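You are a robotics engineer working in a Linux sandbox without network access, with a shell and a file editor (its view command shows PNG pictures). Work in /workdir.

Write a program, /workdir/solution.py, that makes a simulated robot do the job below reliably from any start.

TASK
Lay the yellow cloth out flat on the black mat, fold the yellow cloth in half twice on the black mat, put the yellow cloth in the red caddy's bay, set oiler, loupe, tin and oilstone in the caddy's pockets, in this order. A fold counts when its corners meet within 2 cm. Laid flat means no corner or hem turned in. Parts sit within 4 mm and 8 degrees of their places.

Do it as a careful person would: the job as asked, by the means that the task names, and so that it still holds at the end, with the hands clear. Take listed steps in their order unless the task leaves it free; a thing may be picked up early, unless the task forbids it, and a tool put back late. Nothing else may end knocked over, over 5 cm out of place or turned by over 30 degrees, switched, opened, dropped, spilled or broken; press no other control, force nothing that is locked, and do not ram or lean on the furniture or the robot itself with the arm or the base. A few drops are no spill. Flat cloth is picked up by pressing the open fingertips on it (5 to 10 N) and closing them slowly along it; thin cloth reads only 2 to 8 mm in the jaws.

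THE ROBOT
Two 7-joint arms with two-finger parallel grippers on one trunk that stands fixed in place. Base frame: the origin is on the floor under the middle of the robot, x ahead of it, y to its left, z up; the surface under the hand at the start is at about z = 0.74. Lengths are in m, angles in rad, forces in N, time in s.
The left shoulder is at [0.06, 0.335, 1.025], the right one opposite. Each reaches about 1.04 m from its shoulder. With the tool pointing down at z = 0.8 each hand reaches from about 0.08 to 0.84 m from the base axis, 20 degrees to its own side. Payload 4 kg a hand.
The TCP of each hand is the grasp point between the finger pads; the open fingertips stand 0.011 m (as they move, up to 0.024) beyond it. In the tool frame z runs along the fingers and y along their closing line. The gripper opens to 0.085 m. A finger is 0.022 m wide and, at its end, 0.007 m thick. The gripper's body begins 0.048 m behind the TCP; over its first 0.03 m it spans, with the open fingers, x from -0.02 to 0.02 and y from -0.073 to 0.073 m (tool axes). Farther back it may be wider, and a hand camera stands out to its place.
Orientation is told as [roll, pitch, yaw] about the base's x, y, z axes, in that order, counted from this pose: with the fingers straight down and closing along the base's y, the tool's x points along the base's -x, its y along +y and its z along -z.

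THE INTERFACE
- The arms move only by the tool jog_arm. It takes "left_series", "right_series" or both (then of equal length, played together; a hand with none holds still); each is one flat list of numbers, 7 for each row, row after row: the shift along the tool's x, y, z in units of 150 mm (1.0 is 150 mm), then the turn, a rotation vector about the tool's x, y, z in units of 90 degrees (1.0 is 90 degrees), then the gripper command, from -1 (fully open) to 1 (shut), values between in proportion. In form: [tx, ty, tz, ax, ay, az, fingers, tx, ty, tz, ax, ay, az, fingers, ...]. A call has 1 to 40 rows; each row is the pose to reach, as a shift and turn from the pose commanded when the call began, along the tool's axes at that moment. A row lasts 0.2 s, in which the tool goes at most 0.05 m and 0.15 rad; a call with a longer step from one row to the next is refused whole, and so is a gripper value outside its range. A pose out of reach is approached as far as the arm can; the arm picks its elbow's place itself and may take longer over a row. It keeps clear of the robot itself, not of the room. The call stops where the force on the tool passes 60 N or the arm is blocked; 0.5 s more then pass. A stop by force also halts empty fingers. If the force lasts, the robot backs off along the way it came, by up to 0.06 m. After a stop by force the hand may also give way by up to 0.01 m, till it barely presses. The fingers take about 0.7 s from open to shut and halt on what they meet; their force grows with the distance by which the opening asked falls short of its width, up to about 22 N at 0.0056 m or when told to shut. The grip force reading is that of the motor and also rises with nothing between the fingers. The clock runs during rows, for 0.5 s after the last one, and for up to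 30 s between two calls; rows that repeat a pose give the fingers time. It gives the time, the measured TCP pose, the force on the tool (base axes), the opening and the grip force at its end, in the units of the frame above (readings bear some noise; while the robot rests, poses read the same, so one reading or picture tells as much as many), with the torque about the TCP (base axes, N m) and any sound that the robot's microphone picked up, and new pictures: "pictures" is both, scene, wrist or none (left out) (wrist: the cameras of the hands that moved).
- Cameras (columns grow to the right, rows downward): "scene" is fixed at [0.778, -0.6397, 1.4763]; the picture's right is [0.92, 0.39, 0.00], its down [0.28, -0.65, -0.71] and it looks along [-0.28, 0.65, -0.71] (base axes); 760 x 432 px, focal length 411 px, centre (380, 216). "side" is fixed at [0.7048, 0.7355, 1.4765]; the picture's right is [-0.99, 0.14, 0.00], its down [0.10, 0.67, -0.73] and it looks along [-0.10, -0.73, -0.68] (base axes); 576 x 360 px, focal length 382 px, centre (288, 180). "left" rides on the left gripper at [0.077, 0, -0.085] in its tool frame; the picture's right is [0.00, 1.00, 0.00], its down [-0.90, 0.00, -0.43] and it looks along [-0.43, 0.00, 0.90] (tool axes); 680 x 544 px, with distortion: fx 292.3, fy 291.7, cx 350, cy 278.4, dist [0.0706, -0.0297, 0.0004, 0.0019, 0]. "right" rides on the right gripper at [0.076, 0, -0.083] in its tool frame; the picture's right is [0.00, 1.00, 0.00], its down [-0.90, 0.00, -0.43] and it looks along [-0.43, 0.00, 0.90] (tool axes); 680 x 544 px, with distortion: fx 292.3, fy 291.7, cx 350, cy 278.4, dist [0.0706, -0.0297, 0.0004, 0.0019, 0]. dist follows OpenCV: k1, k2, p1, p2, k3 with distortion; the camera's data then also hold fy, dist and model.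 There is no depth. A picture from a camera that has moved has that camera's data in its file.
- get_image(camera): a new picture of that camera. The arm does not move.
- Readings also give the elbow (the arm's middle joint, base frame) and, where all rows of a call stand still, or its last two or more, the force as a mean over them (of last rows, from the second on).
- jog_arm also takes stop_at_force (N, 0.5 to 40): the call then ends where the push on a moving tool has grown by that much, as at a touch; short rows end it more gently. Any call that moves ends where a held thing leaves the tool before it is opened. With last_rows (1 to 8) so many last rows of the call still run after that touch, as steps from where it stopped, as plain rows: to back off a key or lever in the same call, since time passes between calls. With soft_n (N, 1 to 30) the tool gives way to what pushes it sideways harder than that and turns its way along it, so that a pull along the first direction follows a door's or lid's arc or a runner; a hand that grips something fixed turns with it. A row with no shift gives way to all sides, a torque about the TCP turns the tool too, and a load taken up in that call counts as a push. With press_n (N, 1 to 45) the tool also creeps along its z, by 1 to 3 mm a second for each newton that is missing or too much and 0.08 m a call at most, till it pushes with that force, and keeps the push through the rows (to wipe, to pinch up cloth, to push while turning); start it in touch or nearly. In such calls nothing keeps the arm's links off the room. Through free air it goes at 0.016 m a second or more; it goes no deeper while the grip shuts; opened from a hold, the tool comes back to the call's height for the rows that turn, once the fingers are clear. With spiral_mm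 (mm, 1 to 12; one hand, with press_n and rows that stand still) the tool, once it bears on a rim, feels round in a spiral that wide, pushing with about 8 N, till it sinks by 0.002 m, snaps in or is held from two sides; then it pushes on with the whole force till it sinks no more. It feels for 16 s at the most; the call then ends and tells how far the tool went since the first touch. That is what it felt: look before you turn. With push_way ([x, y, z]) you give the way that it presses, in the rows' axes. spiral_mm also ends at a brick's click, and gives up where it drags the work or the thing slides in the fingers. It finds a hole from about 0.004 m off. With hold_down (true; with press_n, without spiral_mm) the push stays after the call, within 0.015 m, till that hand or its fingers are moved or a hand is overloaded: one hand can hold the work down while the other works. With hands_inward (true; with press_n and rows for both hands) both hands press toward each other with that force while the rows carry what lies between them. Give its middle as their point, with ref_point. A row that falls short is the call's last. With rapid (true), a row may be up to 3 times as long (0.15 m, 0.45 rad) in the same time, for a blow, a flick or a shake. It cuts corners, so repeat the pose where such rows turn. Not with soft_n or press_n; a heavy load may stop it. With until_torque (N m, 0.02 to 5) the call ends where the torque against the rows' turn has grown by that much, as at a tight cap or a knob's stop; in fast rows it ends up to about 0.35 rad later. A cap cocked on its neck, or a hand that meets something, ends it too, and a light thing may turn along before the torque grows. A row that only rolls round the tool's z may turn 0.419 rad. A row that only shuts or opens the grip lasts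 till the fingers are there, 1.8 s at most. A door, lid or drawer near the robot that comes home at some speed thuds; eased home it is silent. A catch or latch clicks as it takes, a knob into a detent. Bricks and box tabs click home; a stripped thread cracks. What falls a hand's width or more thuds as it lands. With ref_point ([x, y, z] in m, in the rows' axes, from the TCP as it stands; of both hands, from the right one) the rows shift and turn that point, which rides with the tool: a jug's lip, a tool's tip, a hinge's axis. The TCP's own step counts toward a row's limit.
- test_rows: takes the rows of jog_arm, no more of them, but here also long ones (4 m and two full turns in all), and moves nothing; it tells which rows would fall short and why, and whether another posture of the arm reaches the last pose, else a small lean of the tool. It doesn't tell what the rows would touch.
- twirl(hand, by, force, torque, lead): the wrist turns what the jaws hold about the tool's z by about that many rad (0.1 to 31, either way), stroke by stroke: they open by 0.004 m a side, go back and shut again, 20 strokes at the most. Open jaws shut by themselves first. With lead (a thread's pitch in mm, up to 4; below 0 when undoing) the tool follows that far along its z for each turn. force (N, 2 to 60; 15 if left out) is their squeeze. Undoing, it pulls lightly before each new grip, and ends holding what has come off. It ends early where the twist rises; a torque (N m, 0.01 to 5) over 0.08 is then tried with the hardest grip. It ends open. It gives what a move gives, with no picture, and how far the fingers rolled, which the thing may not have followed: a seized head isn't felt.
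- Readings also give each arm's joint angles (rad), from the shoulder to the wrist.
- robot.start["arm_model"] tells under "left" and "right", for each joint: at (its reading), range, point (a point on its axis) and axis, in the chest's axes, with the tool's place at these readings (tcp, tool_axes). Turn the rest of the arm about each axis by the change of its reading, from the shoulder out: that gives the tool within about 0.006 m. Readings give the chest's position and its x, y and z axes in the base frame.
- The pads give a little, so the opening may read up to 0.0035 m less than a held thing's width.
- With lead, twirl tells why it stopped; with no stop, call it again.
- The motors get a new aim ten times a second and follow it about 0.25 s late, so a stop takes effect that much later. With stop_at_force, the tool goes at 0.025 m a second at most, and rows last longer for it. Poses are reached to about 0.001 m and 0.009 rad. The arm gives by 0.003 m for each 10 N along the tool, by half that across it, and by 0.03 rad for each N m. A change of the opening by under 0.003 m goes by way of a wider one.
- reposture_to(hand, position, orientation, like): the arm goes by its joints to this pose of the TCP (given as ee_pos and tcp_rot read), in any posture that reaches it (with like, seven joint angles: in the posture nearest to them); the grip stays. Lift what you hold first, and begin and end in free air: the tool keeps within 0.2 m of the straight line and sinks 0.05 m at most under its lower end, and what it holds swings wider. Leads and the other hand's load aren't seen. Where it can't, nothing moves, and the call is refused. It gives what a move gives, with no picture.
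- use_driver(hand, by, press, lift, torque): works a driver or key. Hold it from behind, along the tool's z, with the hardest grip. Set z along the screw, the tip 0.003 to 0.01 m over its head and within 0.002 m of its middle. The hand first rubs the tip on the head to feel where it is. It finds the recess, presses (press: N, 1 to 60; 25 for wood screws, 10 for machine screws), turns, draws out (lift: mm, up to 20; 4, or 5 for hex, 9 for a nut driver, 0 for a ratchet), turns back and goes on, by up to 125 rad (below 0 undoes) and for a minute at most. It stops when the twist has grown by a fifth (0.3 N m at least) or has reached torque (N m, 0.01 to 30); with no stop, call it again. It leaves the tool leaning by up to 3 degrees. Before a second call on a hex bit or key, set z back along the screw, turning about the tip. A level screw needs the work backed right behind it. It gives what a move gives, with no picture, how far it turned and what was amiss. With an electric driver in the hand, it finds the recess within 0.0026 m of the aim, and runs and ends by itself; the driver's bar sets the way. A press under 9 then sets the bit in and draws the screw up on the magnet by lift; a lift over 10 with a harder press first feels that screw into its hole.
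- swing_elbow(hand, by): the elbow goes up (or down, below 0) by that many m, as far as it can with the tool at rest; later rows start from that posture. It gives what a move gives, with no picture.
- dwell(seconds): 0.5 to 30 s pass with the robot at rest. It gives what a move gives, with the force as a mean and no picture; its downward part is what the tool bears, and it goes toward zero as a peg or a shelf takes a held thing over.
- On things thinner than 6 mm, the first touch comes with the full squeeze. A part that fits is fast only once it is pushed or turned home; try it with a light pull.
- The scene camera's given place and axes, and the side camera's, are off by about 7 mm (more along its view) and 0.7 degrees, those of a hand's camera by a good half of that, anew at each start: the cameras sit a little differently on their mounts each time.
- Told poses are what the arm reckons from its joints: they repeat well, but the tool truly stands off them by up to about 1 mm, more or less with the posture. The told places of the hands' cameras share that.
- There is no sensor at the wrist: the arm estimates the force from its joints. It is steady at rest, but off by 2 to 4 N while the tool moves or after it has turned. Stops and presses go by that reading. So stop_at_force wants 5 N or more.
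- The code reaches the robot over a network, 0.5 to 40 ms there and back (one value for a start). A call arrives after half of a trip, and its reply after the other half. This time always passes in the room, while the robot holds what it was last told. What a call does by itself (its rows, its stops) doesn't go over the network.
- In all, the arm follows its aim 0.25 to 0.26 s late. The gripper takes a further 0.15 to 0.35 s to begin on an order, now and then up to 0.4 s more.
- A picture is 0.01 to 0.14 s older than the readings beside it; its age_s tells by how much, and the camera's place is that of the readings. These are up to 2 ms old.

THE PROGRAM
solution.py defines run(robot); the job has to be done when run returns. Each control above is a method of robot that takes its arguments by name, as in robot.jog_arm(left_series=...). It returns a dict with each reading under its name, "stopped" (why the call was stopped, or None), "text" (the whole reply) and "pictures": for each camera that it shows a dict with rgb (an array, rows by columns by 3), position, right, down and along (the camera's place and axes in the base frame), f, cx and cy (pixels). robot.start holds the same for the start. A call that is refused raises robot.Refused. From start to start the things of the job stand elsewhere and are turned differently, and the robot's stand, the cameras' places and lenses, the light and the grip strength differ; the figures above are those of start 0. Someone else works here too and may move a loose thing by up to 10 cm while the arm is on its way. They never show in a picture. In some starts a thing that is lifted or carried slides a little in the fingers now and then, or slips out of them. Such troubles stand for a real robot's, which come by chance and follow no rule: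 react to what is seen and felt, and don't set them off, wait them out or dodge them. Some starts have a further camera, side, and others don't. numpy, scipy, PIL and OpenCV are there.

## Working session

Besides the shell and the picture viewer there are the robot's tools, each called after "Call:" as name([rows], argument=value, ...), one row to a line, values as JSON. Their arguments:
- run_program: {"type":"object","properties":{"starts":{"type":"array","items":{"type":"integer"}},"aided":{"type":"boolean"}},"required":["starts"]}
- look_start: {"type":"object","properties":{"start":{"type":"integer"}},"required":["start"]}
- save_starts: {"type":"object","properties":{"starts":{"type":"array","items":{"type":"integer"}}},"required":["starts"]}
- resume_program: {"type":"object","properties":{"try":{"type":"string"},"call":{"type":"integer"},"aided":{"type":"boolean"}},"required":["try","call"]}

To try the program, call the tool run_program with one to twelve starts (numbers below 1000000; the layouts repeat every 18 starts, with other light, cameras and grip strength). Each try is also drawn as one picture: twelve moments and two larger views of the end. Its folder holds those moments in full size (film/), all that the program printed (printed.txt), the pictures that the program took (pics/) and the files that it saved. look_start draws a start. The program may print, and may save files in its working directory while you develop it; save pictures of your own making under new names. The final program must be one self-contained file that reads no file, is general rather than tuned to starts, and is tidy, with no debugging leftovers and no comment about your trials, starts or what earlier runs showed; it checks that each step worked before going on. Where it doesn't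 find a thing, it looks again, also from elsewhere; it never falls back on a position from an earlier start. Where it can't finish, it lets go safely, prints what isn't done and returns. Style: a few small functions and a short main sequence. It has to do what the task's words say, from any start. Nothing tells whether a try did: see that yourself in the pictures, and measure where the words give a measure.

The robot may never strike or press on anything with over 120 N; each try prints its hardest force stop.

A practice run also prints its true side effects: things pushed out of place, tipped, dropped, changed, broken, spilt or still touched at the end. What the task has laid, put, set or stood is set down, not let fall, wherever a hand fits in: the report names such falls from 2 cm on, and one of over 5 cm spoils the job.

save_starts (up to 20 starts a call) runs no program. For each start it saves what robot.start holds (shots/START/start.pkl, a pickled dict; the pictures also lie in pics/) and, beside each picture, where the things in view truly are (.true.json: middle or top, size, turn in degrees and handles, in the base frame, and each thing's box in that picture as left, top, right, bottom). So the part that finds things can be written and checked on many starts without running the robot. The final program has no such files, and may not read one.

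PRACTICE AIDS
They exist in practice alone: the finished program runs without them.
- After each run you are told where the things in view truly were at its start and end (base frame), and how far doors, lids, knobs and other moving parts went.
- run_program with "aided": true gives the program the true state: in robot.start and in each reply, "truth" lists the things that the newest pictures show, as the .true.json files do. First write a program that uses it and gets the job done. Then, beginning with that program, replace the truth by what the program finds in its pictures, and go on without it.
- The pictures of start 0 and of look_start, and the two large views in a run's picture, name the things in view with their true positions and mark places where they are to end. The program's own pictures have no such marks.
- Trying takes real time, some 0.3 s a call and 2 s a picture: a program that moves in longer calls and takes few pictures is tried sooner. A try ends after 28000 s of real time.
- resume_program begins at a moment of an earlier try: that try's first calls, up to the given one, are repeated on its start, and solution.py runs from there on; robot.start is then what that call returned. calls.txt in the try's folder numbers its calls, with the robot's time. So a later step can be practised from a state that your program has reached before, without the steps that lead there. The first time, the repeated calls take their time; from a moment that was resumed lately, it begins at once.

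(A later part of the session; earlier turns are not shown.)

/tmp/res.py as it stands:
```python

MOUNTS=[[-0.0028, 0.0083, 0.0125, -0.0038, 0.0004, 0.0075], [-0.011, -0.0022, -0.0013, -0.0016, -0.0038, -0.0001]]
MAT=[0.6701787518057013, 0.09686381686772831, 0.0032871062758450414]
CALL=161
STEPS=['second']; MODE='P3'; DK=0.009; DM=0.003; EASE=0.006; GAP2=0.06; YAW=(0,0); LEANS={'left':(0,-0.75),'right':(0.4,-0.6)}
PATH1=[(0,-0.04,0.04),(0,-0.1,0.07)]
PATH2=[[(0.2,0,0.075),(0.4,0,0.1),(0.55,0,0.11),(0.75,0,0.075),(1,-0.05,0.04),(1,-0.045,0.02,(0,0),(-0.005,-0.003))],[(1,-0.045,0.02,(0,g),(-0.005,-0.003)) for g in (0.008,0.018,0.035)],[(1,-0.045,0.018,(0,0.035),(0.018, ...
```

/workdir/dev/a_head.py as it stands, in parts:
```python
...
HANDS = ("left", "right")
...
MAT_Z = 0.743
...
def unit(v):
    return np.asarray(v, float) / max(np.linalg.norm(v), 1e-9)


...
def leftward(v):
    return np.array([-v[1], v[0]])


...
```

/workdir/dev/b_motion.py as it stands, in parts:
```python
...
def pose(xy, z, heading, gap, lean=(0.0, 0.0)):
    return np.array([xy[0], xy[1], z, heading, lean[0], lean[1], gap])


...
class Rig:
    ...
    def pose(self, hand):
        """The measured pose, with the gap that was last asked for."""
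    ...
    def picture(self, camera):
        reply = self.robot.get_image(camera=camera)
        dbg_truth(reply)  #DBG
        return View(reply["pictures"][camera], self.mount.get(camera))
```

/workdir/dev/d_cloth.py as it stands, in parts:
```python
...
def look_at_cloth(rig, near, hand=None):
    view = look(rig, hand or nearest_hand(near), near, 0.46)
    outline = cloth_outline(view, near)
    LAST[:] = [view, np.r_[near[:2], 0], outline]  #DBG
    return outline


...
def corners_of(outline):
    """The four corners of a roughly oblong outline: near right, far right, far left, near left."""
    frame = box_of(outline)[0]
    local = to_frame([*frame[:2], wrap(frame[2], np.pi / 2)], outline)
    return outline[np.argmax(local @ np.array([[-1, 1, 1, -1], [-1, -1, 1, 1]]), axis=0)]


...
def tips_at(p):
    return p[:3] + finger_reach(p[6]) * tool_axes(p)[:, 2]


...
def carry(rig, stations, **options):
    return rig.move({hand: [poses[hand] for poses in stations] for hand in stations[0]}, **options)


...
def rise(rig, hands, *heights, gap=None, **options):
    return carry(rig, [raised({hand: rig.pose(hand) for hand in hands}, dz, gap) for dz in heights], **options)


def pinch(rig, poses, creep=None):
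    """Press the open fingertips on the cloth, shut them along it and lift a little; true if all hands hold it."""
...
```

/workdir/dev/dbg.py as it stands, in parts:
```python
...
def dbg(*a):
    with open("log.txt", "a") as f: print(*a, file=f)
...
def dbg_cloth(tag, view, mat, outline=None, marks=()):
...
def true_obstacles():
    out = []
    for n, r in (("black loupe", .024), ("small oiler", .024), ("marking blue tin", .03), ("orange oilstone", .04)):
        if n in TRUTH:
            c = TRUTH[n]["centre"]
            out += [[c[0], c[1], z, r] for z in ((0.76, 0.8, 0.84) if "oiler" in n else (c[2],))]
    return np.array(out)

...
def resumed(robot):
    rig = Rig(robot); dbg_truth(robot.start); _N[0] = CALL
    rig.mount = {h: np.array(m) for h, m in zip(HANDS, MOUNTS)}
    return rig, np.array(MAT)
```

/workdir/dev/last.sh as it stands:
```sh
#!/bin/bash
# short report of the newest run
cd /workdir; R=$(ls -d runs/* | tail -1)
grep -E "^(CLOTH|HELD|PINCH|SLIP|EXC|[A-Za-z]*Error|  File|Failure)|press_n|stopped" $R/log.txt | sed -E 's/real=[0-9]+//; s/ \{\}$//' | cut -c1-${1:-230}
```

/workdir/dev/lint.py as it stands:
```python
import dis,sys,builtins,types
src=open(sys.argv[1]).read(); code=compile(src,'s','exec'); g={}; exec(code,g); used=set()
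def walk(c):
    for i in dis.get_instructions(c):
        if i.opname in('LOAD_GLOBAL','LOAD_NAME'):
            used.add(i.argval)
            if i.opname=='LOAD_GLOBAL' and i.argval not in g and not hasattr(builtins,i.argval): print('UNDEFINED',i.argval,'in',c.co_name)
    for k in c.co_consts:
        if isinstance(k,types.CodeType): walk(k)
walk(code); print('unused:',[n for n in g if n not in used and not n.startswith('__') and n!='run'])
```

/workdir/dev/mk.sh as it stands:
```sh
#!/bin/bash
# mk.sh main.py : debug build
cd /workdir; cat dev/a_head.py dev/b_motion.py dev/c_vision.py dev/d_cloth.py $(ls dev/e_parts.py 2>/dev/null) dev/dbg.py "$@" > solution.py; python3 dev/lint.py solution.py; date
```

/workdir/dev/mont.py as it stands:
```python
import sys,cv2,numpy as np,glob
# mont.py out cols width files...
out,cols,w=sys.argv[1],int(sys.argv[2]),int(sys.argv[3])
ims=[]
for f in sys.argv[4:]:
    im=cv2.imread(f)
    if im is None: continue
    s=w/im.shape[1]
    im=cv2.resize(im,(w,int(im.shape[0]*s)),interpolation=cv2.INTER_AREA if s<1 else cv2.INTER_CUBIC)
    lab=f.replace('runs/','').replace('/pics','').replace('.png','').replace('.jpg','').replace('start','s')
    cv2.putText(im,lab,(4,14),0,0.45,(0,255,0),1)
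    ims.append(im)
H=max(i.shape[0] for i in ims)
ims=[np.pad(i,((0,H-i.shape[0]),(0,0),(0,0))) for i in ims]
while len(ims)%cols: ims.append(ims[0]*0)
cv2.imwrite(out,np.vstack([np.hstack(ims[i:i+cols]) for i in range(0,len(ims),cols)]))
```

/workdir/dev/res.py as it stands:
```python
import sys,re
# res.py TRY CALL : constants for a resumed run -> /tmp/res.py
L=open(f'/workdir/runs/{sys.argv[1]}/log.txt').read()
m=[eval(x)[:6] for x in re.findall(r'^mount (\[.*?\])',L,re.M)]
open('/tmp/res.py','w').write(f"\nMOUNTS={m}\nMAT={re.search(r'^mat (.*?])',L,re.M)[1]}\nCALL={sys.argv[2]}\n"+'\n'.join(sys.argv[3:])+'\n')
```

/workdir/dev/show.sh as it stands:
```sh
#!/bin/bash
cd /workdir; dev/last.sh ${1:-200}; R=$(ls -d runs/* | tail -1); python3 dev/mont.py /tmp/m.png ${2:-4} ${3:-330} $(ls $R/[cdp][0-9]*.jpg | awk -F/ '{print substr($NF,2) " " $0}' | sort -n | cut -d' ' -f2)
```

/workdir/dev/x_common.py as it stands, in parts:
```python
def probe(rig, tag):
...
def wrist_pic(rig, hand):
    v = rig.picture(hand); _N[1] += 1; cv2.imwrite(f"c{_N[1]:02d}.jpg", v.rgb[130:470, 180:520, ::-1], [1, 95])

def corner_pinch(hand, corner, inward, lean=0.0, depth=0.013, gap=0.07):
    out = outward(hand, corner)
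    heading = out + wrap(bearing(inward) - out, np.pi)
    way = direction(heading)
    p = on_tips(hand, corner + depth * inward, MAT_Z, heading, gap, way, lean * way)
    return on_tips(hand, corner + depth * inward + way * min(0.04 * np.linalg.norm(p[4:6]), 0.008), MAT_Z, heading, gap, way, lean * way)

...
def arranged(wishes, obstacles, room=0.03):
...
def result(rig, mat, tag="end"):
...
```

```bash
cd /workdir && cat > dev/e19.py <<'EOF'

def second(rig, mat):
    o = look_at_cloth(rig, mat); c = corners_of(o)
    way = unit(c[2:].mean(0) - c[:2].mean(0)); across = -leftward(way)
    poses = {"left": corner_pinch("left", c[1], unit(way - across), 0, DK, GAP2), "right": corner_pinch("right", c[0], unit(way + across), 0.6, DM, GAP2)}
    assert pinch(rig, poses, {'left': -across * EASE / GAP2, 'right': across * EASE / GAP2})
    probe(rig, "pinched")
    now = {h: rig.pose(h) for h in HANDS}
    dbg("HELD corners", np.round(c * 1000).tolist(), [np.round(tips_at(p) * 1000).tolist() for p in now.values()])
    ends = {"right": c[3] - SHORT[1] * way + OUT[1] * across, "left": c[2] - SHORT[0] * way + OUT[0] * across}
    tight = ((ends["left"] - ends["right"]) - (tips_at(now["left"]) - tips_at(now["right"]))[:2]) @ across + 0.002
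    def st(t, h, gaps=(0, 0), out=0, wipe=0):
        to = {"left": ends["left"] - (1 - out) * tight * across, "right": ends["right"] + wipe * way}
        return arranged({hand: ((1 - t) * tips_at(p)[:2] + t * to[hand], MAT_Z + h, p[3], gap, (1 - t) * p[4:6] + t * np.array(LEANS[hand]))
                         for (hand, p), gap in zip(now.items(), gaps)}, true_obstacles())
    for seg in PATH2:
        carry(rig, [st(*s) for s in seg], speed=0.07); probe(rig, str(seg[-1]))
        dbg("HELD F", rig.state["left_ft_force"], rig.state["right_ft_force"])
        if seg[-1][1] < 0.025: wrist_pic(rig, "right")
    rise(rig, HANDS, 0.02, 0.039); rise(rig, HANDS, 0.039)
    result(rig, mat)

@guarded
def run(robot):
    rig, mat = resumed(robot)
    for step in STEPS: globals()[step](rig, mat)
EOF
python3 dev/res.py 010_start1 161 "STEPS=['second']; DK=0.009; DM=0.003; EASE=0.006; GAP2=0.06; SHORT=(0.036,0.036); OUT=(0,0.004); LEANS={'left':(0,-0.75),'right':(0.6,-0.05)}" "PATH2=[[(0.22,0.06),(0.45,0.1),(0.62,0.11),(0.85,0.075),(0.98,0.04),(1,0.018)],[(1,0.018,(0,g)) for g in (0.008,0.018,0.035)],[(1,0.012,(0,0.035),0,0.045)],[(1,0.018,(0,0.035),1,0.045)]+[(1,0.018,(g,0.035),1,0.045) for g in (0.008,0.018,0.035)]]"; dev/mk.sh /tmp/res.py dev/x_common.py dev/e19.py; rm /tmp/m.png
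```

```text
unused: ['find_mat', 'calibrate', 'spread', 'fold_once', 'fold_again', 'stow', 'path', 'second']
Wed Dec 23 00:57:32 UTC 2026
```

Call:
resume_program(try="018_start1", call=161, aided=true)

```text
start 1: the program ran to its end; ended at 436 s after 26 calls; force stops 0; side effects: none; picture: runs/038_start1/film.png
truly, at the start (base frame, m): yellow cloth middle [0.387, -0.197, 0.756], its own corners [[0.313, -0.264, 0.741], [0.369, -0.156, 0.741], [0.421, -0.118, 0.762], [0.328, -0.276, 0.744]], 25% lying open; black mat top [0.67, 0.095, 0.743], turned -90.0 degrees; red caddy's bay top [0.732, -0.26, 0.744], turned -90.0 degrees; black loupe middle [0.413, -0.075, 0.76], turned -11.0 degrees; small oiler middle [0.525, -0.432, 0.799], turned 89.0 degrees; marking blue tin middle [0.468, -0.208, 0.756], turned -169.0 degrees; orange oilstone middle [0.483, -0.337, 0.752], turned 46.0 degrees; red caddy middle [0.7, -0.26, 0.755], turned -90.0 degrees; blue plug middle [0.682, -0.483, 0.751], turned -90.0 degrees; blue lead middle [0.562, -0.525, 0.746]; blue plug middle [0.682, -0.567, 0.751], turned -90.0 degrees; yellow plug middle [0.682, -0.633, 0.751], turned -90.0 degrees; yellow lead middle [0.562, -0.675, 0.746]
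truly, at the end (base frame, m): yellow cloth middle [0.6, 0.166, 0.752], its own corners [[0.673, 0.216, 0.744], [0.663, 0.215, 0.747], [0.653, 0.227, 0.764], [0.661, 0.224, 0.768]], 24% lying open; black mat top [0.67, 0.095, 0.743], turned -90.0 degrees; red caddy's bay top [0.732, -0.26, 0.744], turned -90.0 degrees; black loupe middle [0.413, -0.075, 0.76], turned -11.0 degrees; small oiler middle [0.525, -0.432, 0.799], turned 89.0 degrees; marking blue tin middle [0.468, -0.208, 0.756], turned -169.0 degrees; orange oilstone middle [0.483, -0.337, 0.752], turned 46.0 degrees; red caddy middle [0.7, -0.26, 0.755], turned -90.0 degrees; blue lead middle [0.562, -0.525, 0.746]; blue plug middle [0.682, -0.483, 0.751], turned -90.0 degrees
```

```bash
cd /workdir && dev/show.sh 200 5 290 | uniq
```

```text
  #167 t=419.8  {'press_n': 9} | l [0.654, -0.071, 0.767, -0.784, 0.033, -0.03] gap=0.002 F=[2.1, -2.7, 10.0] | r [0.544, -0.062, 0.769, 0.79, 0.424, 0.425] gap=0.0035 F=[-3.5, -1.5, 8.8]
HELD pinched tip [604, -61, 18] [[67, 277, 2], [58, 274, 9], [43, -3, 25], [47, -7, 23]] spread 285
HELD corners [[536.0, -68.0], [663.0, -76.0], [664.0, 223.0], [532.0, 224.0]] [[653.0, -70.0, 756.0], [555.0, -53.0, 766.0]]
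HELD arranged [[0.0, -0.75], [0.6, -0.05]] 0.326
HELD (1, 0.018) tip [585, 187, 26] [[85, 29, 5], [75, 27, 11], [42, 12, 33], [46, 7, 33]] spread 54
HELD F [0.8, -1.1, 2.7] [-0.4, -0.9, 2.0]
HELD arranged [[0.0, -0.75], [0.6, -0.05]] 0.326
HELD (1, 0.018, (0, 0.035)) tip [633, 186, 27] [[37, 30, 5], [27, 28, 11], [-5, 13, 32], [-2, 9, 33]] spread 52
HELD F [1.0, -1.5, 0.9] [-0.1, -1.8, -0.5]
HELD arranged [[0.0, -0.75], [0.6, -0.05]] 0.272
HELD (1, 0.012, (0, 0.035), 0, 0.045) tip [633, 187, 21] [[37, 29, 6], [26, 27, 11], [-6, 12, 27], [-2, 8, 27]] spread 50
HELD F [1.2, -1.4, 0.4] [0.2, 0.2, 1.0]
HELD arranged [[0.0, -0.75], [0.6, -0.05]] 0.541
HELD arranged [[0.0, -0.75], [0.6, -0.05]] 0.536
HELD (1, 0.018, (0.035, 0.035), 1, 0.045) tip [0, 0, -743] [[673, 216, 1], [663, 215, 4], [653, 227, 22], [661, 224, 25]] spread 31
HELD F [1.2, 0.0, -0.7] [1.0, 0.4, 1.3]
HELD end open 0.24 top 0.793 tip [0, 0, -743] [[673, 216, 1], [663, 215, 4], [653, 227, 21], [661, 224, 25]] spread 30
```

View /tmp/m.png

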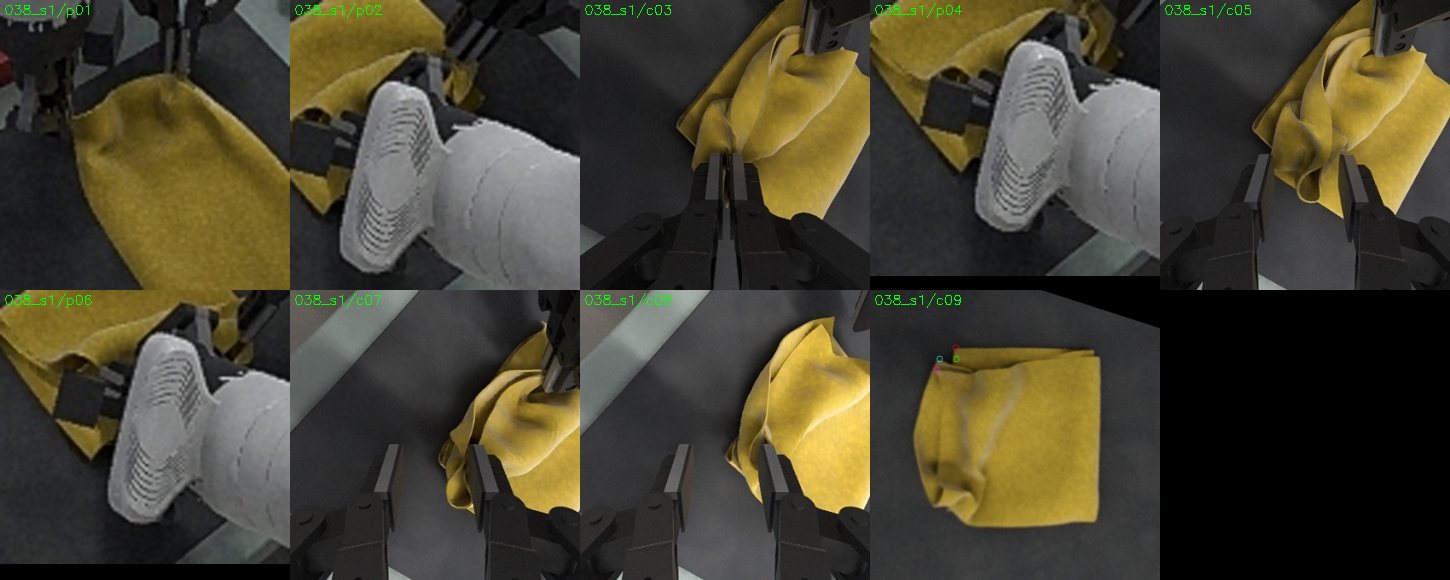

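```bash
cd /workdir && python3 dev/mont.py /tmp/m.png 3 520 $(for s in 0 1 6 8 12 15; do ls shots/$s/pics/*scene.png; done)
```

```text
(no output)
```

View /tmp/m.png

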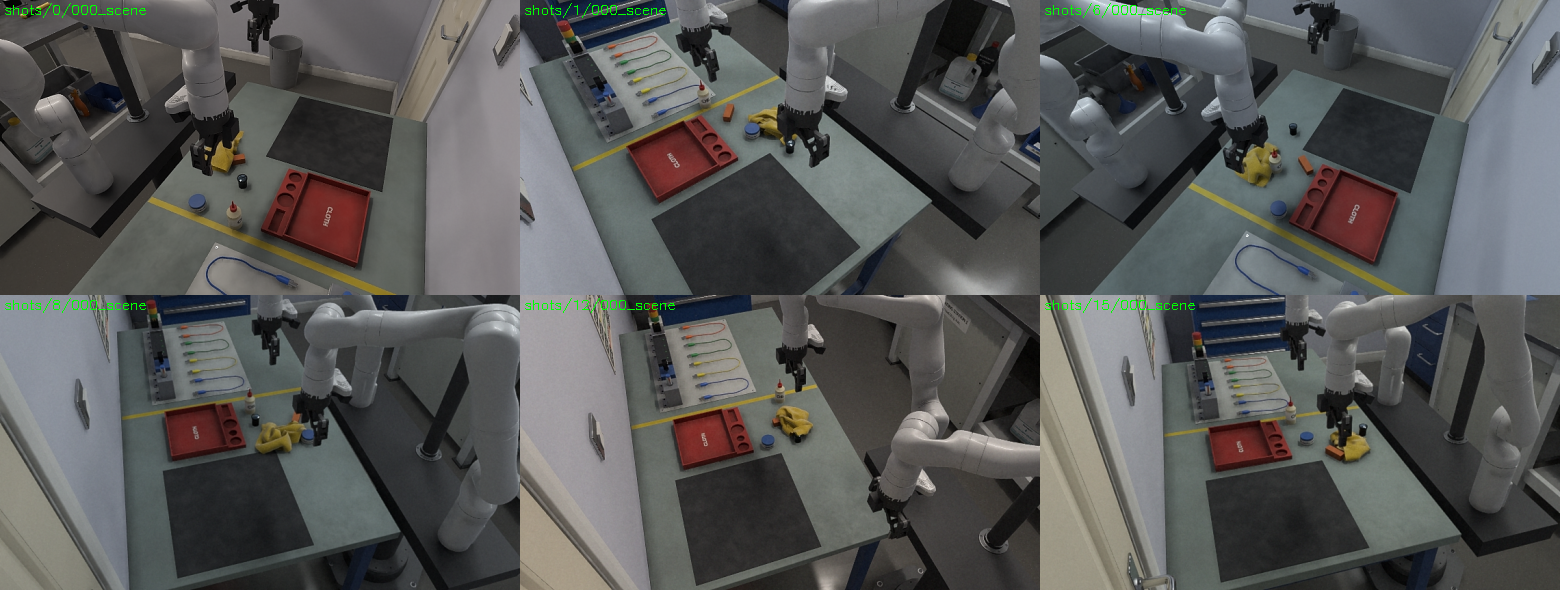

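```bash
cd /workdir && cat > dev/e20.py <<'EOF'

def second(rig, mat):
    o = look_at_cloth(rig, mat); c = corners_of(o)
    way = unit(c[2:].mean(0) - c[:2].mean(0)); across = -leftward(way)
    poses = {"left": corner_pinch("left", c[1], unit(way - across), 0, DK, GAP2), "right": corner_pinch("right", c[0], unit(way + across), 0.52, DM, GAP2)}
    assert pinch(rig, poses, {'left': -across * EASE / GAP2, 'right': across * EASE / GAP2})
    probe(rig, "pinched")
    now = {h: rig.pose(h) for h in HANDS}
    skew = (tips_at(now["right"]) - tips_at(now["left"]))[:2] @ way
    def st(x, h, angle, fix=0, gap=0):
        lead = {"left": SKEW * np.sin(angle), "right": 0}
        return arranged({hand: (tips_at(p)[:2] + (x + (hand == "left") * skew * (1 - np.cos(angle))) * way + fix, MAT_Z + h + lead[hand], p[3], gap, np.array(LEANS[hand])) for hand, p in now.items()}, true_obstacles())
    for seg in PATH2:
        carry(rig, [st(*s) for s in seg], speed=0.1); probe(rig, str(seg[-1]))
        dbg("HELD F", rig.state["left_ft_force"], rig.state["right_ft_force"])
    v = rig.picture("left"); dbg_cloth("lower", v, mat, None, [])
    t = np.array(TRUTH["yellow cloth"]["own_corners"])
    fix = t[:2, :2].mean(0) - c[1]
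    for seg in PATH3:
        carry(rig, [st(*s[:3], fix, *s[3:]) for s in seg], speed=0.08); probe(rig, str(seg[-1]))
    rise(rig, HANDS, 0.02, 0.039); rise(rig, HANDS, 0.039)
    result(rig, mat)

@guarded
def run(robot):
    rig, mat = resumed(robot)
    for step in STEPS: globals()[step](rig, mat)
EOF
python3 dev/res.py 010_start1 161 "STEPS=['second']; DK=0.009; DM=0.003; EASE=0.004; GAP2=0.06; SKEW=0.016; LEANS={'left':(0,-0.1),'right':(0.4,0.4)}" "PATH2=[[(0.02,0.1,1.2),(0.01,0.22,1.5)],[(-0.03,0.3,1.57),(-0.07,0.295,1.57)],[(0.0,0.265,1.6),(0.06,0.22,1.7)],[(0.14,0.14,1.7)]]" "PATH3=[[(0.08,0.115,1.3),(0.035,0.07,1.0)],[(0.015,0.03,0.5),(0.006,0.012,0)],[(0.006,0.012,0,g) for g in (0.008,0.018,0.035)]]"; dev/mk.sh /tmp/res.py dev/x_common.py dev/e20.py; rm /tmp/m.png
```

```text
unused: ['find_mat', 'calibrate', 'spread', 'fold_once', 'fold_again', 'stow', 'path', 'wrist_pic', 'second']
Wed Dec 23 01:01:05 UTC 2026
```

Call:
resume_program(try="018_start1", call=161, aided=true)

```text
start 1: the program ran to its end; ended at 443 s after 31 calls; force stops 0; side effects: none; picture: runs/039_start1/film.png
truly, at the start (base frame, m): yellow cloth middle [0.387, -0.197, 0.756], its own corners [[0.313, -0.264, 0.741], [0.369, -0.156, 0.741], [0.421, -0.118, 0.762], [0.328, -0.276, 0.744]], 25% lying open; black mat top [0.67, 0.095, 0.743], turned -90.0 degrees; red caddy's bay top [0.732, -0.26, 0.744], turned -90.0 degrees; black loupe middle [0.413, -0.075, 0.76], turned -11.0 degrees; small oiler middle [0.525, -0.432, 0.799], turned 89.0 degrees; marking blue tin middle [0.468, -0.208, 0.756], turned -169.0 degrees; orange oilstone middle [0.483, -0.337, 0.752], turned 46.0 degrees; red caddy middle [0.7, -0.26, 0.755], turned -90.0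 degrees; blue plug middle [0.682, -0.483, 0.751], turned -90.0 degrees; blue lead middle [0.562, -0.525, 0.746]; blue plug middle [0.682, -0.567, 0.751], turned -90.0 degrees; yellow plug middle [0.682, -0.633, 0.751], turned -90.0 degrees; yellow lead middle [0.562, -0.675, 0.746]
truly, at the end (base frame, m): yellow cloth middle [0.571, 0.061, 0.753], its own corners [[0.647, -0.006, 0.755], [0.608, -0.015, 0.752], [0.615, -0.001, 0.749], [0.617, 0.004, 0.749]], 26% lying open; black mat top [0.67, 0.095, 0.743], turned -90.0 degrees; red caddy's bay top [0.732, -0.26, 0.744], turned -90.0 degrees; black loupe middle [0.413, -0.075, 0.76], turned -11.0 degrees; small oiler middle [0.525, -0.432, 0.799], turned 89.0 degrees; marking blue tin middle [0.468, -0.208, 0.756], turned -169.0 degrees; orange oilstone middle [0.483, -0.337, 0.752], turned 46.0 degrees; red caddy middle [0.7, -0.26, 0.755], turned -90.0 degrees; blue lead middle [0.562, -0.525, 0.746]; blue plug middle [0.682, -0.483, 0.751], turned -90.0 degrees; blue plug middle [0.682, -0.567, 0.751], turned -90.0 degrees
```

```bash
cd /workdir && dev/show.sh 200 5 290 | uniq
```

```text
  #167 t=411.6  {'press_n': 9} | l [0.657, -0.07, 0.764, -0.779, 0.033, -0.032] gap=0.0491 F=[-1.4, 1.9, -0.1] | r [0.541, -0.064, 0.767, 0.789, 0.367, 0.369] gap=0.0491 F=[-0.8, -0.2, -2.0] stopped i
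  #168 t=414.3  {'press_n': 9} | l [0.658, -0.071, 0.766, -0.779, 0.031, -0.031] gap=0.0378 F=[-1.7, 1.7, -0.5] | r [0.543, -0.061, 0.768, 0.795, 0.363, 0.37] gap=0.0374 F=[0.3, -0.6, -0.5] stopped in
  #169 t=418.4  {'press_n': 9} | l [0.659, -0.075, 0.767, -0.782, 0.04, -0.04] gap=0.002 F=[-0.9, 1.1, 8.9] | r [0.546, -0.058, 0.769, 0.794, 0.374, 0.377] gap=0.0027 F=[-2.6, -0.1, 10.3]
HELD pinched tip [607, -62, 16] [[60, 279, 5], [50, 275, 12], [47, -7, 14], [48, -8, 16]] spread 287
HELD (0.01, 0.22, 1.5) tip [608, -40, 232] [[54, 93, 1], [43, 94, 6], [46, 4, 241], [46, 4, 243]] spread 257
HELD F [-1.7, 1.0, -2.3] [0.4, 0.8, -0.9]
HELD (-0.07, 0.295, 1.57) tip [607, -120, 308] [[32, -13, 39], [8, -2, 34], [46, 6, 317], [47, 5, 319]] spread 287
HELD F [-2.6, 2.7, -3.7] [1.1, 1.7, -1.4]
HELD (0.06, 0.22, 1.7) tip [608, 12, 232] [[40, -19, 11], [3, -28, 8], [46, 7, 241], [47, 6, 243]] spread 241
HELD F [-3.5, -1.2, -1.9] [1.8, 0.0, 1.0]
HELD (0.14, 0.14, 1.7) tip [607, 93, 152] [[41, -99, 11], [1, -108, 9], [47, 7, 160], [48, 6, 162]] spread 196
HELD F [-4.3, -0.9, -1.6] [3.3, 1.4, 0.7]
CLOTH lower [[0.648, -0.006, 0.754], [0.608, -0.015, 0.752], [0.654, 0.1, 0.903], [0.655, 0.099, 0.905]] 0.24 0.914 hems [0.041, 0.195, 0.002, 0.184]
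HELD (0.035, 0.07, 1.0) tip [572, 44, 80] [[75, -50, 12], [36, -59, 8], [48, -2, 89], [49, -2, 91]] spread 101
HELD arranged [[0.0, -0.1], [0.4, 0.4]] 0.042
HELD (0.006, 0.012, 0) tip [572, 9, 16] [[75, -15, 12], [36, -24, 9], [48, -8, 17], [49, -8, 19]] spread 40
HELD arranged [[0.0, -0.1], [0.4, 0.4]] 0.042
HELD arranged [[0.0, -0.1], [0.4, 0.4]] 0.039
HELD (0.006, 0.012, 0, 0.035) tip [0, 0, -743] [[647, -6, 12], [608, -15, 9], [615, -1, 6], [616, 4, 6]] spread 40
HELD end open 0.26 top 0.781 tip [0, 0, -743] [[647, -6, 12], [608, -15, 9], [615, -1, 6], [617, 4, 6]] spread 40
```

View /tmp/m.png

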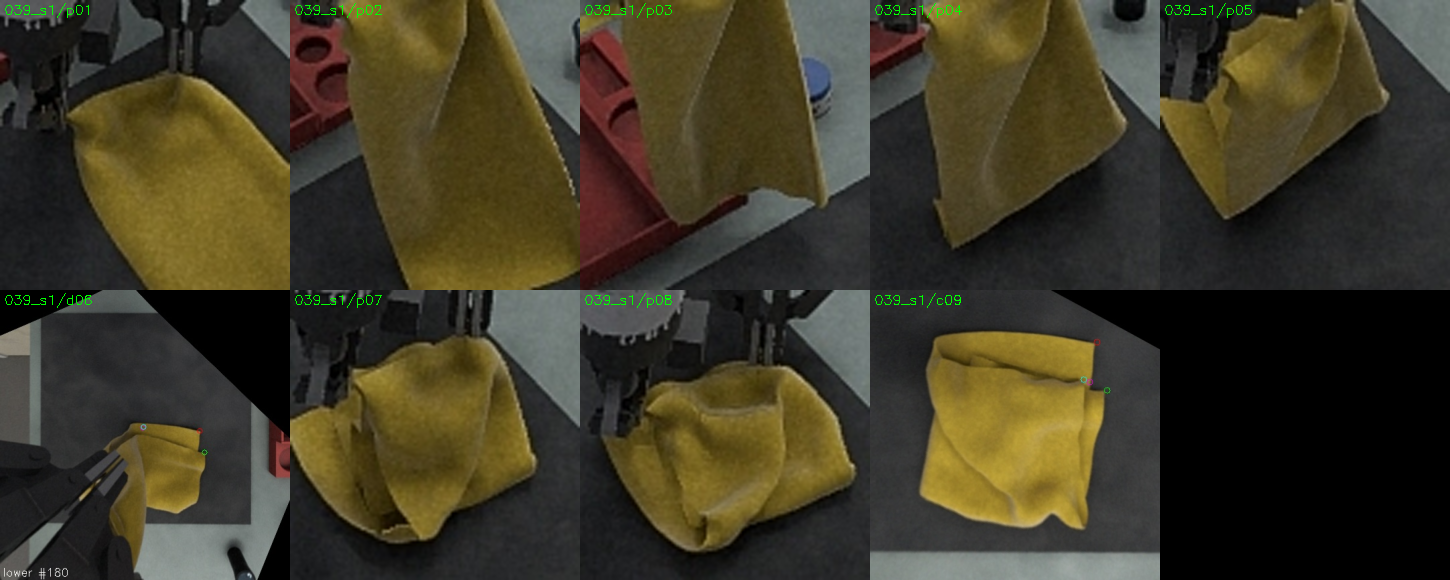

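```bash
cd /workdir; ls dev; wc -l dev/*.py; cat dev/a_head.py dev/b_motion.py
```

```text
a_head.py
b_motion.py
c_vision.py
d_cloth.py
dbg.py
e1.py
e10.py
e11.py
e12.py
e13.py
e14.py
e15.py
e16.py
e17.py
e18.py
e19.py
e2.py
e20.py
e3.py
e4.py
e5.py
e6.py
e7.py
e8.py
e9.py
ev.py
fake.py
last.sh
lib0.py
lint.py
mk.sh
mont.py
off.py
old_d_cloth.py
res.py
seq.py
show.sh
t_mat.py
x_common.py
   67 dev/a_head.py
  189 dev/b_motion.py
  183 dev/c_vision.py
  436 dev/d_cloth.py
   52 dev/dbg.py
   19 dev/e1.py
   38 dev/e10.py
   21 dev/e11.py
   21 dev/e12.py
   49 dev/e13.py
   35 dev/e14.py
   43 dev/e15.py
   23 dev/e16.py
   26 dev/e17.py
   19 dev/e18.py
   26 dev/e19.py
   30 dev/e2.py
   27 dev/e20.py
   35 dev/e3.py
   29 dev/e4.py
   43 dev/e5.py
   47 dev/e6.py
   15 dev/e7.py
   23 dev/e8.py
   24 dev/e9.py
   13 dev/ev.py
   23 dev/fake.py
   71 dev/lib0.py
   10 dev/lint.py
   16 dev/mont.py
   13 dev/off.py
  246 dev/old_d_cloth.py
    5 dev/res.py
   12 dev/seq.py
    7 dev/t_mat.py
   48 dev/x_common.py
 1984 total
"""Spread and fold the yellow cloth, lay it in the caddy, then fill the caddy's pockets."""
import itertools
from collections import namedtuple

import cv2
import numpy as np
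from scipy import ndimage
from scipy.optimize import least_squares
from scipy.spatial.transform import Rotation

HANDS = ("left", "right")
SHOULDER = {"left": np.array([0.06, 0.335, 1.025]), "right": np.array([0.06, -0.335, 1.025])}
UPPER_ARM, FOREARM = 0.421, 0.314
ARM_REACH = 0.716       # shoulder to wrist, elbow still a little bent
HAND_LENGTH = 0.31      # wrist to TCP
FULL_GAP = 0.085
EMPTY = 0.0006          # shut fingers that read less hold nothing
FINGER_ROW = 305        # below this row a hand's picture shows its own fingers
MAX_LEAN = 0.72         # more would bring the hand's body down on the table
TABLE_Z = 0.74
MAT_Z = 0.743
MAT_SIDE = 0.396
HEMS = np.array([0.276, 0.296])
PINCH_GAP = 0.038


class Failure(Exception):
    """A step of the job cannot be finished."""


# ---------------------------------------------------------------- geometry

def unit(v):
    return np.asarray(v, float) / max(np.linalg.norm(v), 1e-9)


def direction(angle):
    return np.array([np.cos(angle), np.sin(angle)])


def bearing(v):
    return float(np.arctan2(v[1], v[0]))


def wrap(angle, period=2 * np.pi):
    return (angle + period / 2) % period - period / 2


def leftward(v):
    return np.array([-v[1], v[0]])


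def from_frame(frame, points):
    """Base coordinates of points given in a flat frame (x, y, angle)."""
    ahead = direction(frame[2])
    return np.asarray(points, float) @ np.array([ahead, leftward(ahead)]) + frame[:2]


def to_frame(frame, points):
    ahead = direction(frame[2])
    return (np.asarray(points, float) - frame[:2]) @ np.array([ahead, leftward(ahead)]).T


def at_height(points, z):
    points = np.asarray(points, float)
    return np.concatenate([points, np.broadcast_to(z, points.shape[:-1])[..., None]], -1)


# ---------------------------------------------------------------- motion
# A pose is [x, y, z, heading, lean x, lean y, gap]. The heading is the side on which the
# hand's camera stands; the lean is how far, and which way, the fingers point off the vertical.

def pose(xy, z, heading, gap, lean=(0.0, 0.0)):
    return np.array([xy[0], xy[1], z, heading, lean[0], lean[1], gap])


def changed(p, dz=0.0, shift=(0.0, 0.0), gap=None):
    return pose(p[:2] + shift, p[2] + dz, p[3], p[6] if gap is None else gap, p[4:6])


def tool_axes(p):
    turn = Rotation.from_rotvec([p[5], -p[4], 0]) * Rotation.from_euler("z", p[3])
    return turn.as_matrix() @ np.diag([1.0, -1.0, -1.0])


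def outward(hand, xy):
    return bearing(np.asarray(xy[:2]) - SHOULDER[hand][:2])


def arm_joints(hand, p):
    """Where the elbow and the wrist are, with the elbow held up."""
    wrist = p[:3] - HAND_LENGTH * tool_axes(p)[:, 2]
    span = np.linalg.norm(wrist - SHOULDER[hand])
    along = unit(wrist - SHOULDER[hand])
    ahead = min((UPPER_ARM ** 2 - FOREARM ** 2 + span ** 2) / (2 * span), UPPER_ARM)
    up = unit([0, 0, 1] - along[2] * along)
    return SHOULDER[hand] + ahead * along + np.sqrt(UPPER_ARM ** 2 - ahead ** 2) * up, wrist


def reachable(hand, p):
    elbow, wrist = arm_joints(hand, p)
    return np.linalg.norm(wrist - SHOULDER[hand]) <= ARM_REACH and unit(wrist - elbow) @ tool_axes(p)[:, 2] > -0.25


def body(hand, p):
    """Balls [x, y, z, radius] that cover the fingers, the hand with its cameras and the forearm."""
    finger, knuckle = p[6] / 2 + 0.004, 0.038 + p[6] / 8
    balls = [(0.055, 0, -0.165, 0.045), (0, 0, -0.11, 0.045), (0, 0, -0.17, 0.048), (0, 0, -0.24, 0.05)]
    for side in (-1, 1):
        balls += [(0, side * finger, 0.01, 0.013), (0, side * (finger + 0.008), -0.025, 0.02),
                  (0, side * knuckle, -0.065, 0.028), (side * 0.072, 0, -0.095, 0.03)]
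    balls = np.array(balls)
    balls[:, :3] = balls[:, :3] @ tool_axes(p).T + p[:3]
    return np.vstack([balls, at_height(np.linspace(*arm_joints(hand, p), 6), 0.055)])


def clearance(balls, others):
    apart = np.linalg.norm(balls[:, None, :3] - others[:, :3], axis=2)
    return np.min(apart - balls[:, 3:] - others[:, 3], initial=1.0)


def arms_apart(poses):
    return clearance(*(body(hand, poses[hand]) for hand in HANDS))


def leaned(hand, p, way=None):
    """The pose with just enough added lean, outward or along `way`, to be within reach."""
    way = direction(outward(hand, p)) if way is None else way
    p = p.copy()
    while not reachable(hand, p) and np.linalg.norm(p[4:6]) < 1.5:
        p[4:6] += 0.02 * way
    return p


def rest_pose(hand):
    """A pose beside the work, out of the other arm's way."""
    return pose(SHOULDER[hand][:2] * [1, 1.1] + [0.4, 0], 1.05, 0.0, FULL_GAP)


def other(hand):
    return HANDS[hand == "left"]


def nearest_hand(xy):
    return min(HANDS, key=lambda hand: np.linalg.norm(xy[:2] - SHOULDER[hand][:2]))


class Rig:
    """The robot, moved by poses in the base frame."""

    def __init__(self, robot):
        self.robot = robot
        self.state = robot.start
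        self.heading = {hand: outward(hand, robot.start[hand + "_ee_pos"]) + side * robot.start[hand + "_joint angles"][6]
                        for hand, side in zip(HANDS, (-1, 1))}
        self.grip = {hand: FULL_GAP for hand in HANDS}
        self.mount = {hand: np.zeros(6) for hand in HANDS}

    def gap(self, hand):
        return self.state[hand + "_finger_gap"]

    def pose(self, hand):
        """The measured pose, with the gap that was last asked for."""
        turn = Rotation.from_euler("xyz", self.state[hand + "_tcp_rot"])
        fingers = turn.apply([0, 0, -1])
        lean = unit(fingers[:2]) * np.arccos(np.clip(-fingers[2], -1, 1))
        side = (Rotation.from_rotvec([-lean[1], lean[0], 0]) * turn).apply([-1, 0, 0])
        heading = self.heading[hand] + wrap(bearing(side) - self.heading[hand])
        place = self.state[hand + "_ee_pos"]
        return pose(place, place[2], heading, self.grip[hand], lean)

    def play(self, rows, **options):
        """Run one pose a row for each hand given; tells whether it ran without a stop."""
        for first in range(0, len(next(iter(rows.values()))), 40):
            series = {}
            for hand, poses in rows.items():
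                start = self.pose(hand)
                axes = tool_axes(start)
                numbers = []
                for p in poses[first:first + 40]:
                    numbers += list(axes.T @ (p[:3] - start[:3]) / 0.15)
                    numbers += list(Rotation.from_matrix(axes.T @ tool_axes(p)).as_rotvec() / (np.pi / 2))
                    numbers.append(np.clip(1 - 2 * p[6] / FULL_GAP, -1, 1))
                    self.heading[hand], self.grip[hand] = p[3], p[6]
                series[hand + "_series"] = [float(n) for n in numbers]
            self.state = self.robot.jog_arm(**series, **options)
            dbg_call(self, rows, first, options)  #DBG
            if self.state["stopped"]:
                return False
        return True

    def rows_through(self, paths, speed=0.24):
        last = {hand: self.pose(hand) for hand in paths}
        rows = {hand: [] for hand in paths}
        for goals in zip(*paths.values()):
            steps = [goal - last[hand] for hand, goal in zip(paths, goals)]
            count = max(max(np.linalg.norm(s[:3]) / (0.2 * speed), np.linalg.norm(s[3:6]) / 0.125) for s in steps)
            for hand, goal in zip(paths, goals):
                rows[hand] += list(np.linspace(last[hand], goal, int(count) + 2)[1:])
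                last[hand] = goal
        return rows

    def arms_meet(self, rows):
        now = {hand: self.pose(hand) for hand in HANDS}
        least = min(arms_apart({**now, **dict(zip(rows, row))}) for row in zip(*rows.values()))
        return least < min(0.0, arms_apart(now) - 0.005)

    def move(self, paths, speed=0.24, hold=0, **options):
        """Lead the hands through their waypoints, in step with each other."""
        rows = self.rows_through(paths, speed)
        if self.arms_meet(rows):
            raise Failure("the arms would have met")
        rows = {hand: poses + poses[-1:] * hold for hand, poses in rows.items()}
        for _ in range(4):
            if self.play(rows, **options):
                return True
            # Cloth that slides off an open finger also ends a call; the move then goes on.
            hand = next(iter(rows))
            if "left the tool" not in self.state["stopped"] or any(self.gap(h) < EMPTY and self.grip[h] == 0 for h in rows):
                break
            reached = np.argmin([np.linalg.norm(p[:6] - self.pose(hand)[:6]) for p in rows[hand]])
            rows = self.rows_through({hand: poses[reached:] for hand, poses in rows.items()})
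        return False

    def travel(self, goals):
        """Take empty hands to poses in free air; where their ways cross, one draws back first."""
        paths = {hand: [goal] for hand, goal in goals.items()}
        for hand in sorted(HANDS, key=lambda hand: hand in goals):
            if self.arms_meet(self.rows_through(paths)):
                self.go(hand, rest_pose(hand))
        self.move(paths)
        for hand, goal in goals.items():
            if np.linalg.norm(self.pose(hand)[:3] - goal[:3]) > 0.015:
                self.unwind(hand)
                self.go(hand, goal)

    def unwind(self, hand):
        """Bring an arm that is caught at a joint's limit back to its plain posture."""
        dbg("UNWIND", hand, self.state[hand + "_joint angles"])  #DBG
        try:
            self.state = self.robot.reposture_to(
                hand=hand, position=[float(v) for v in rest_pose(hand)[:3]], orientation=[0.0, 0.0, np.pi],
                like=[0.0, 0.2, 0.0, 1.7, 0.0, 1.25, 0.0])
            dbg_truth(self.state)  #DBG
            self.heading[hand] = 0.0
        except self.robot.Refused:
            self.go(hand, rest_pose(hand))

    def go(self, hand, *waypoints, **options):
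        return self.move({hand: waypoints}, **options)

    def picture(self, camera):
        reply = self.robot.get_image(camera=camera)
        dbg_truth(reply)  #DBG
        return View(reply["pictures"][camera], self.mount.get(camera))
```

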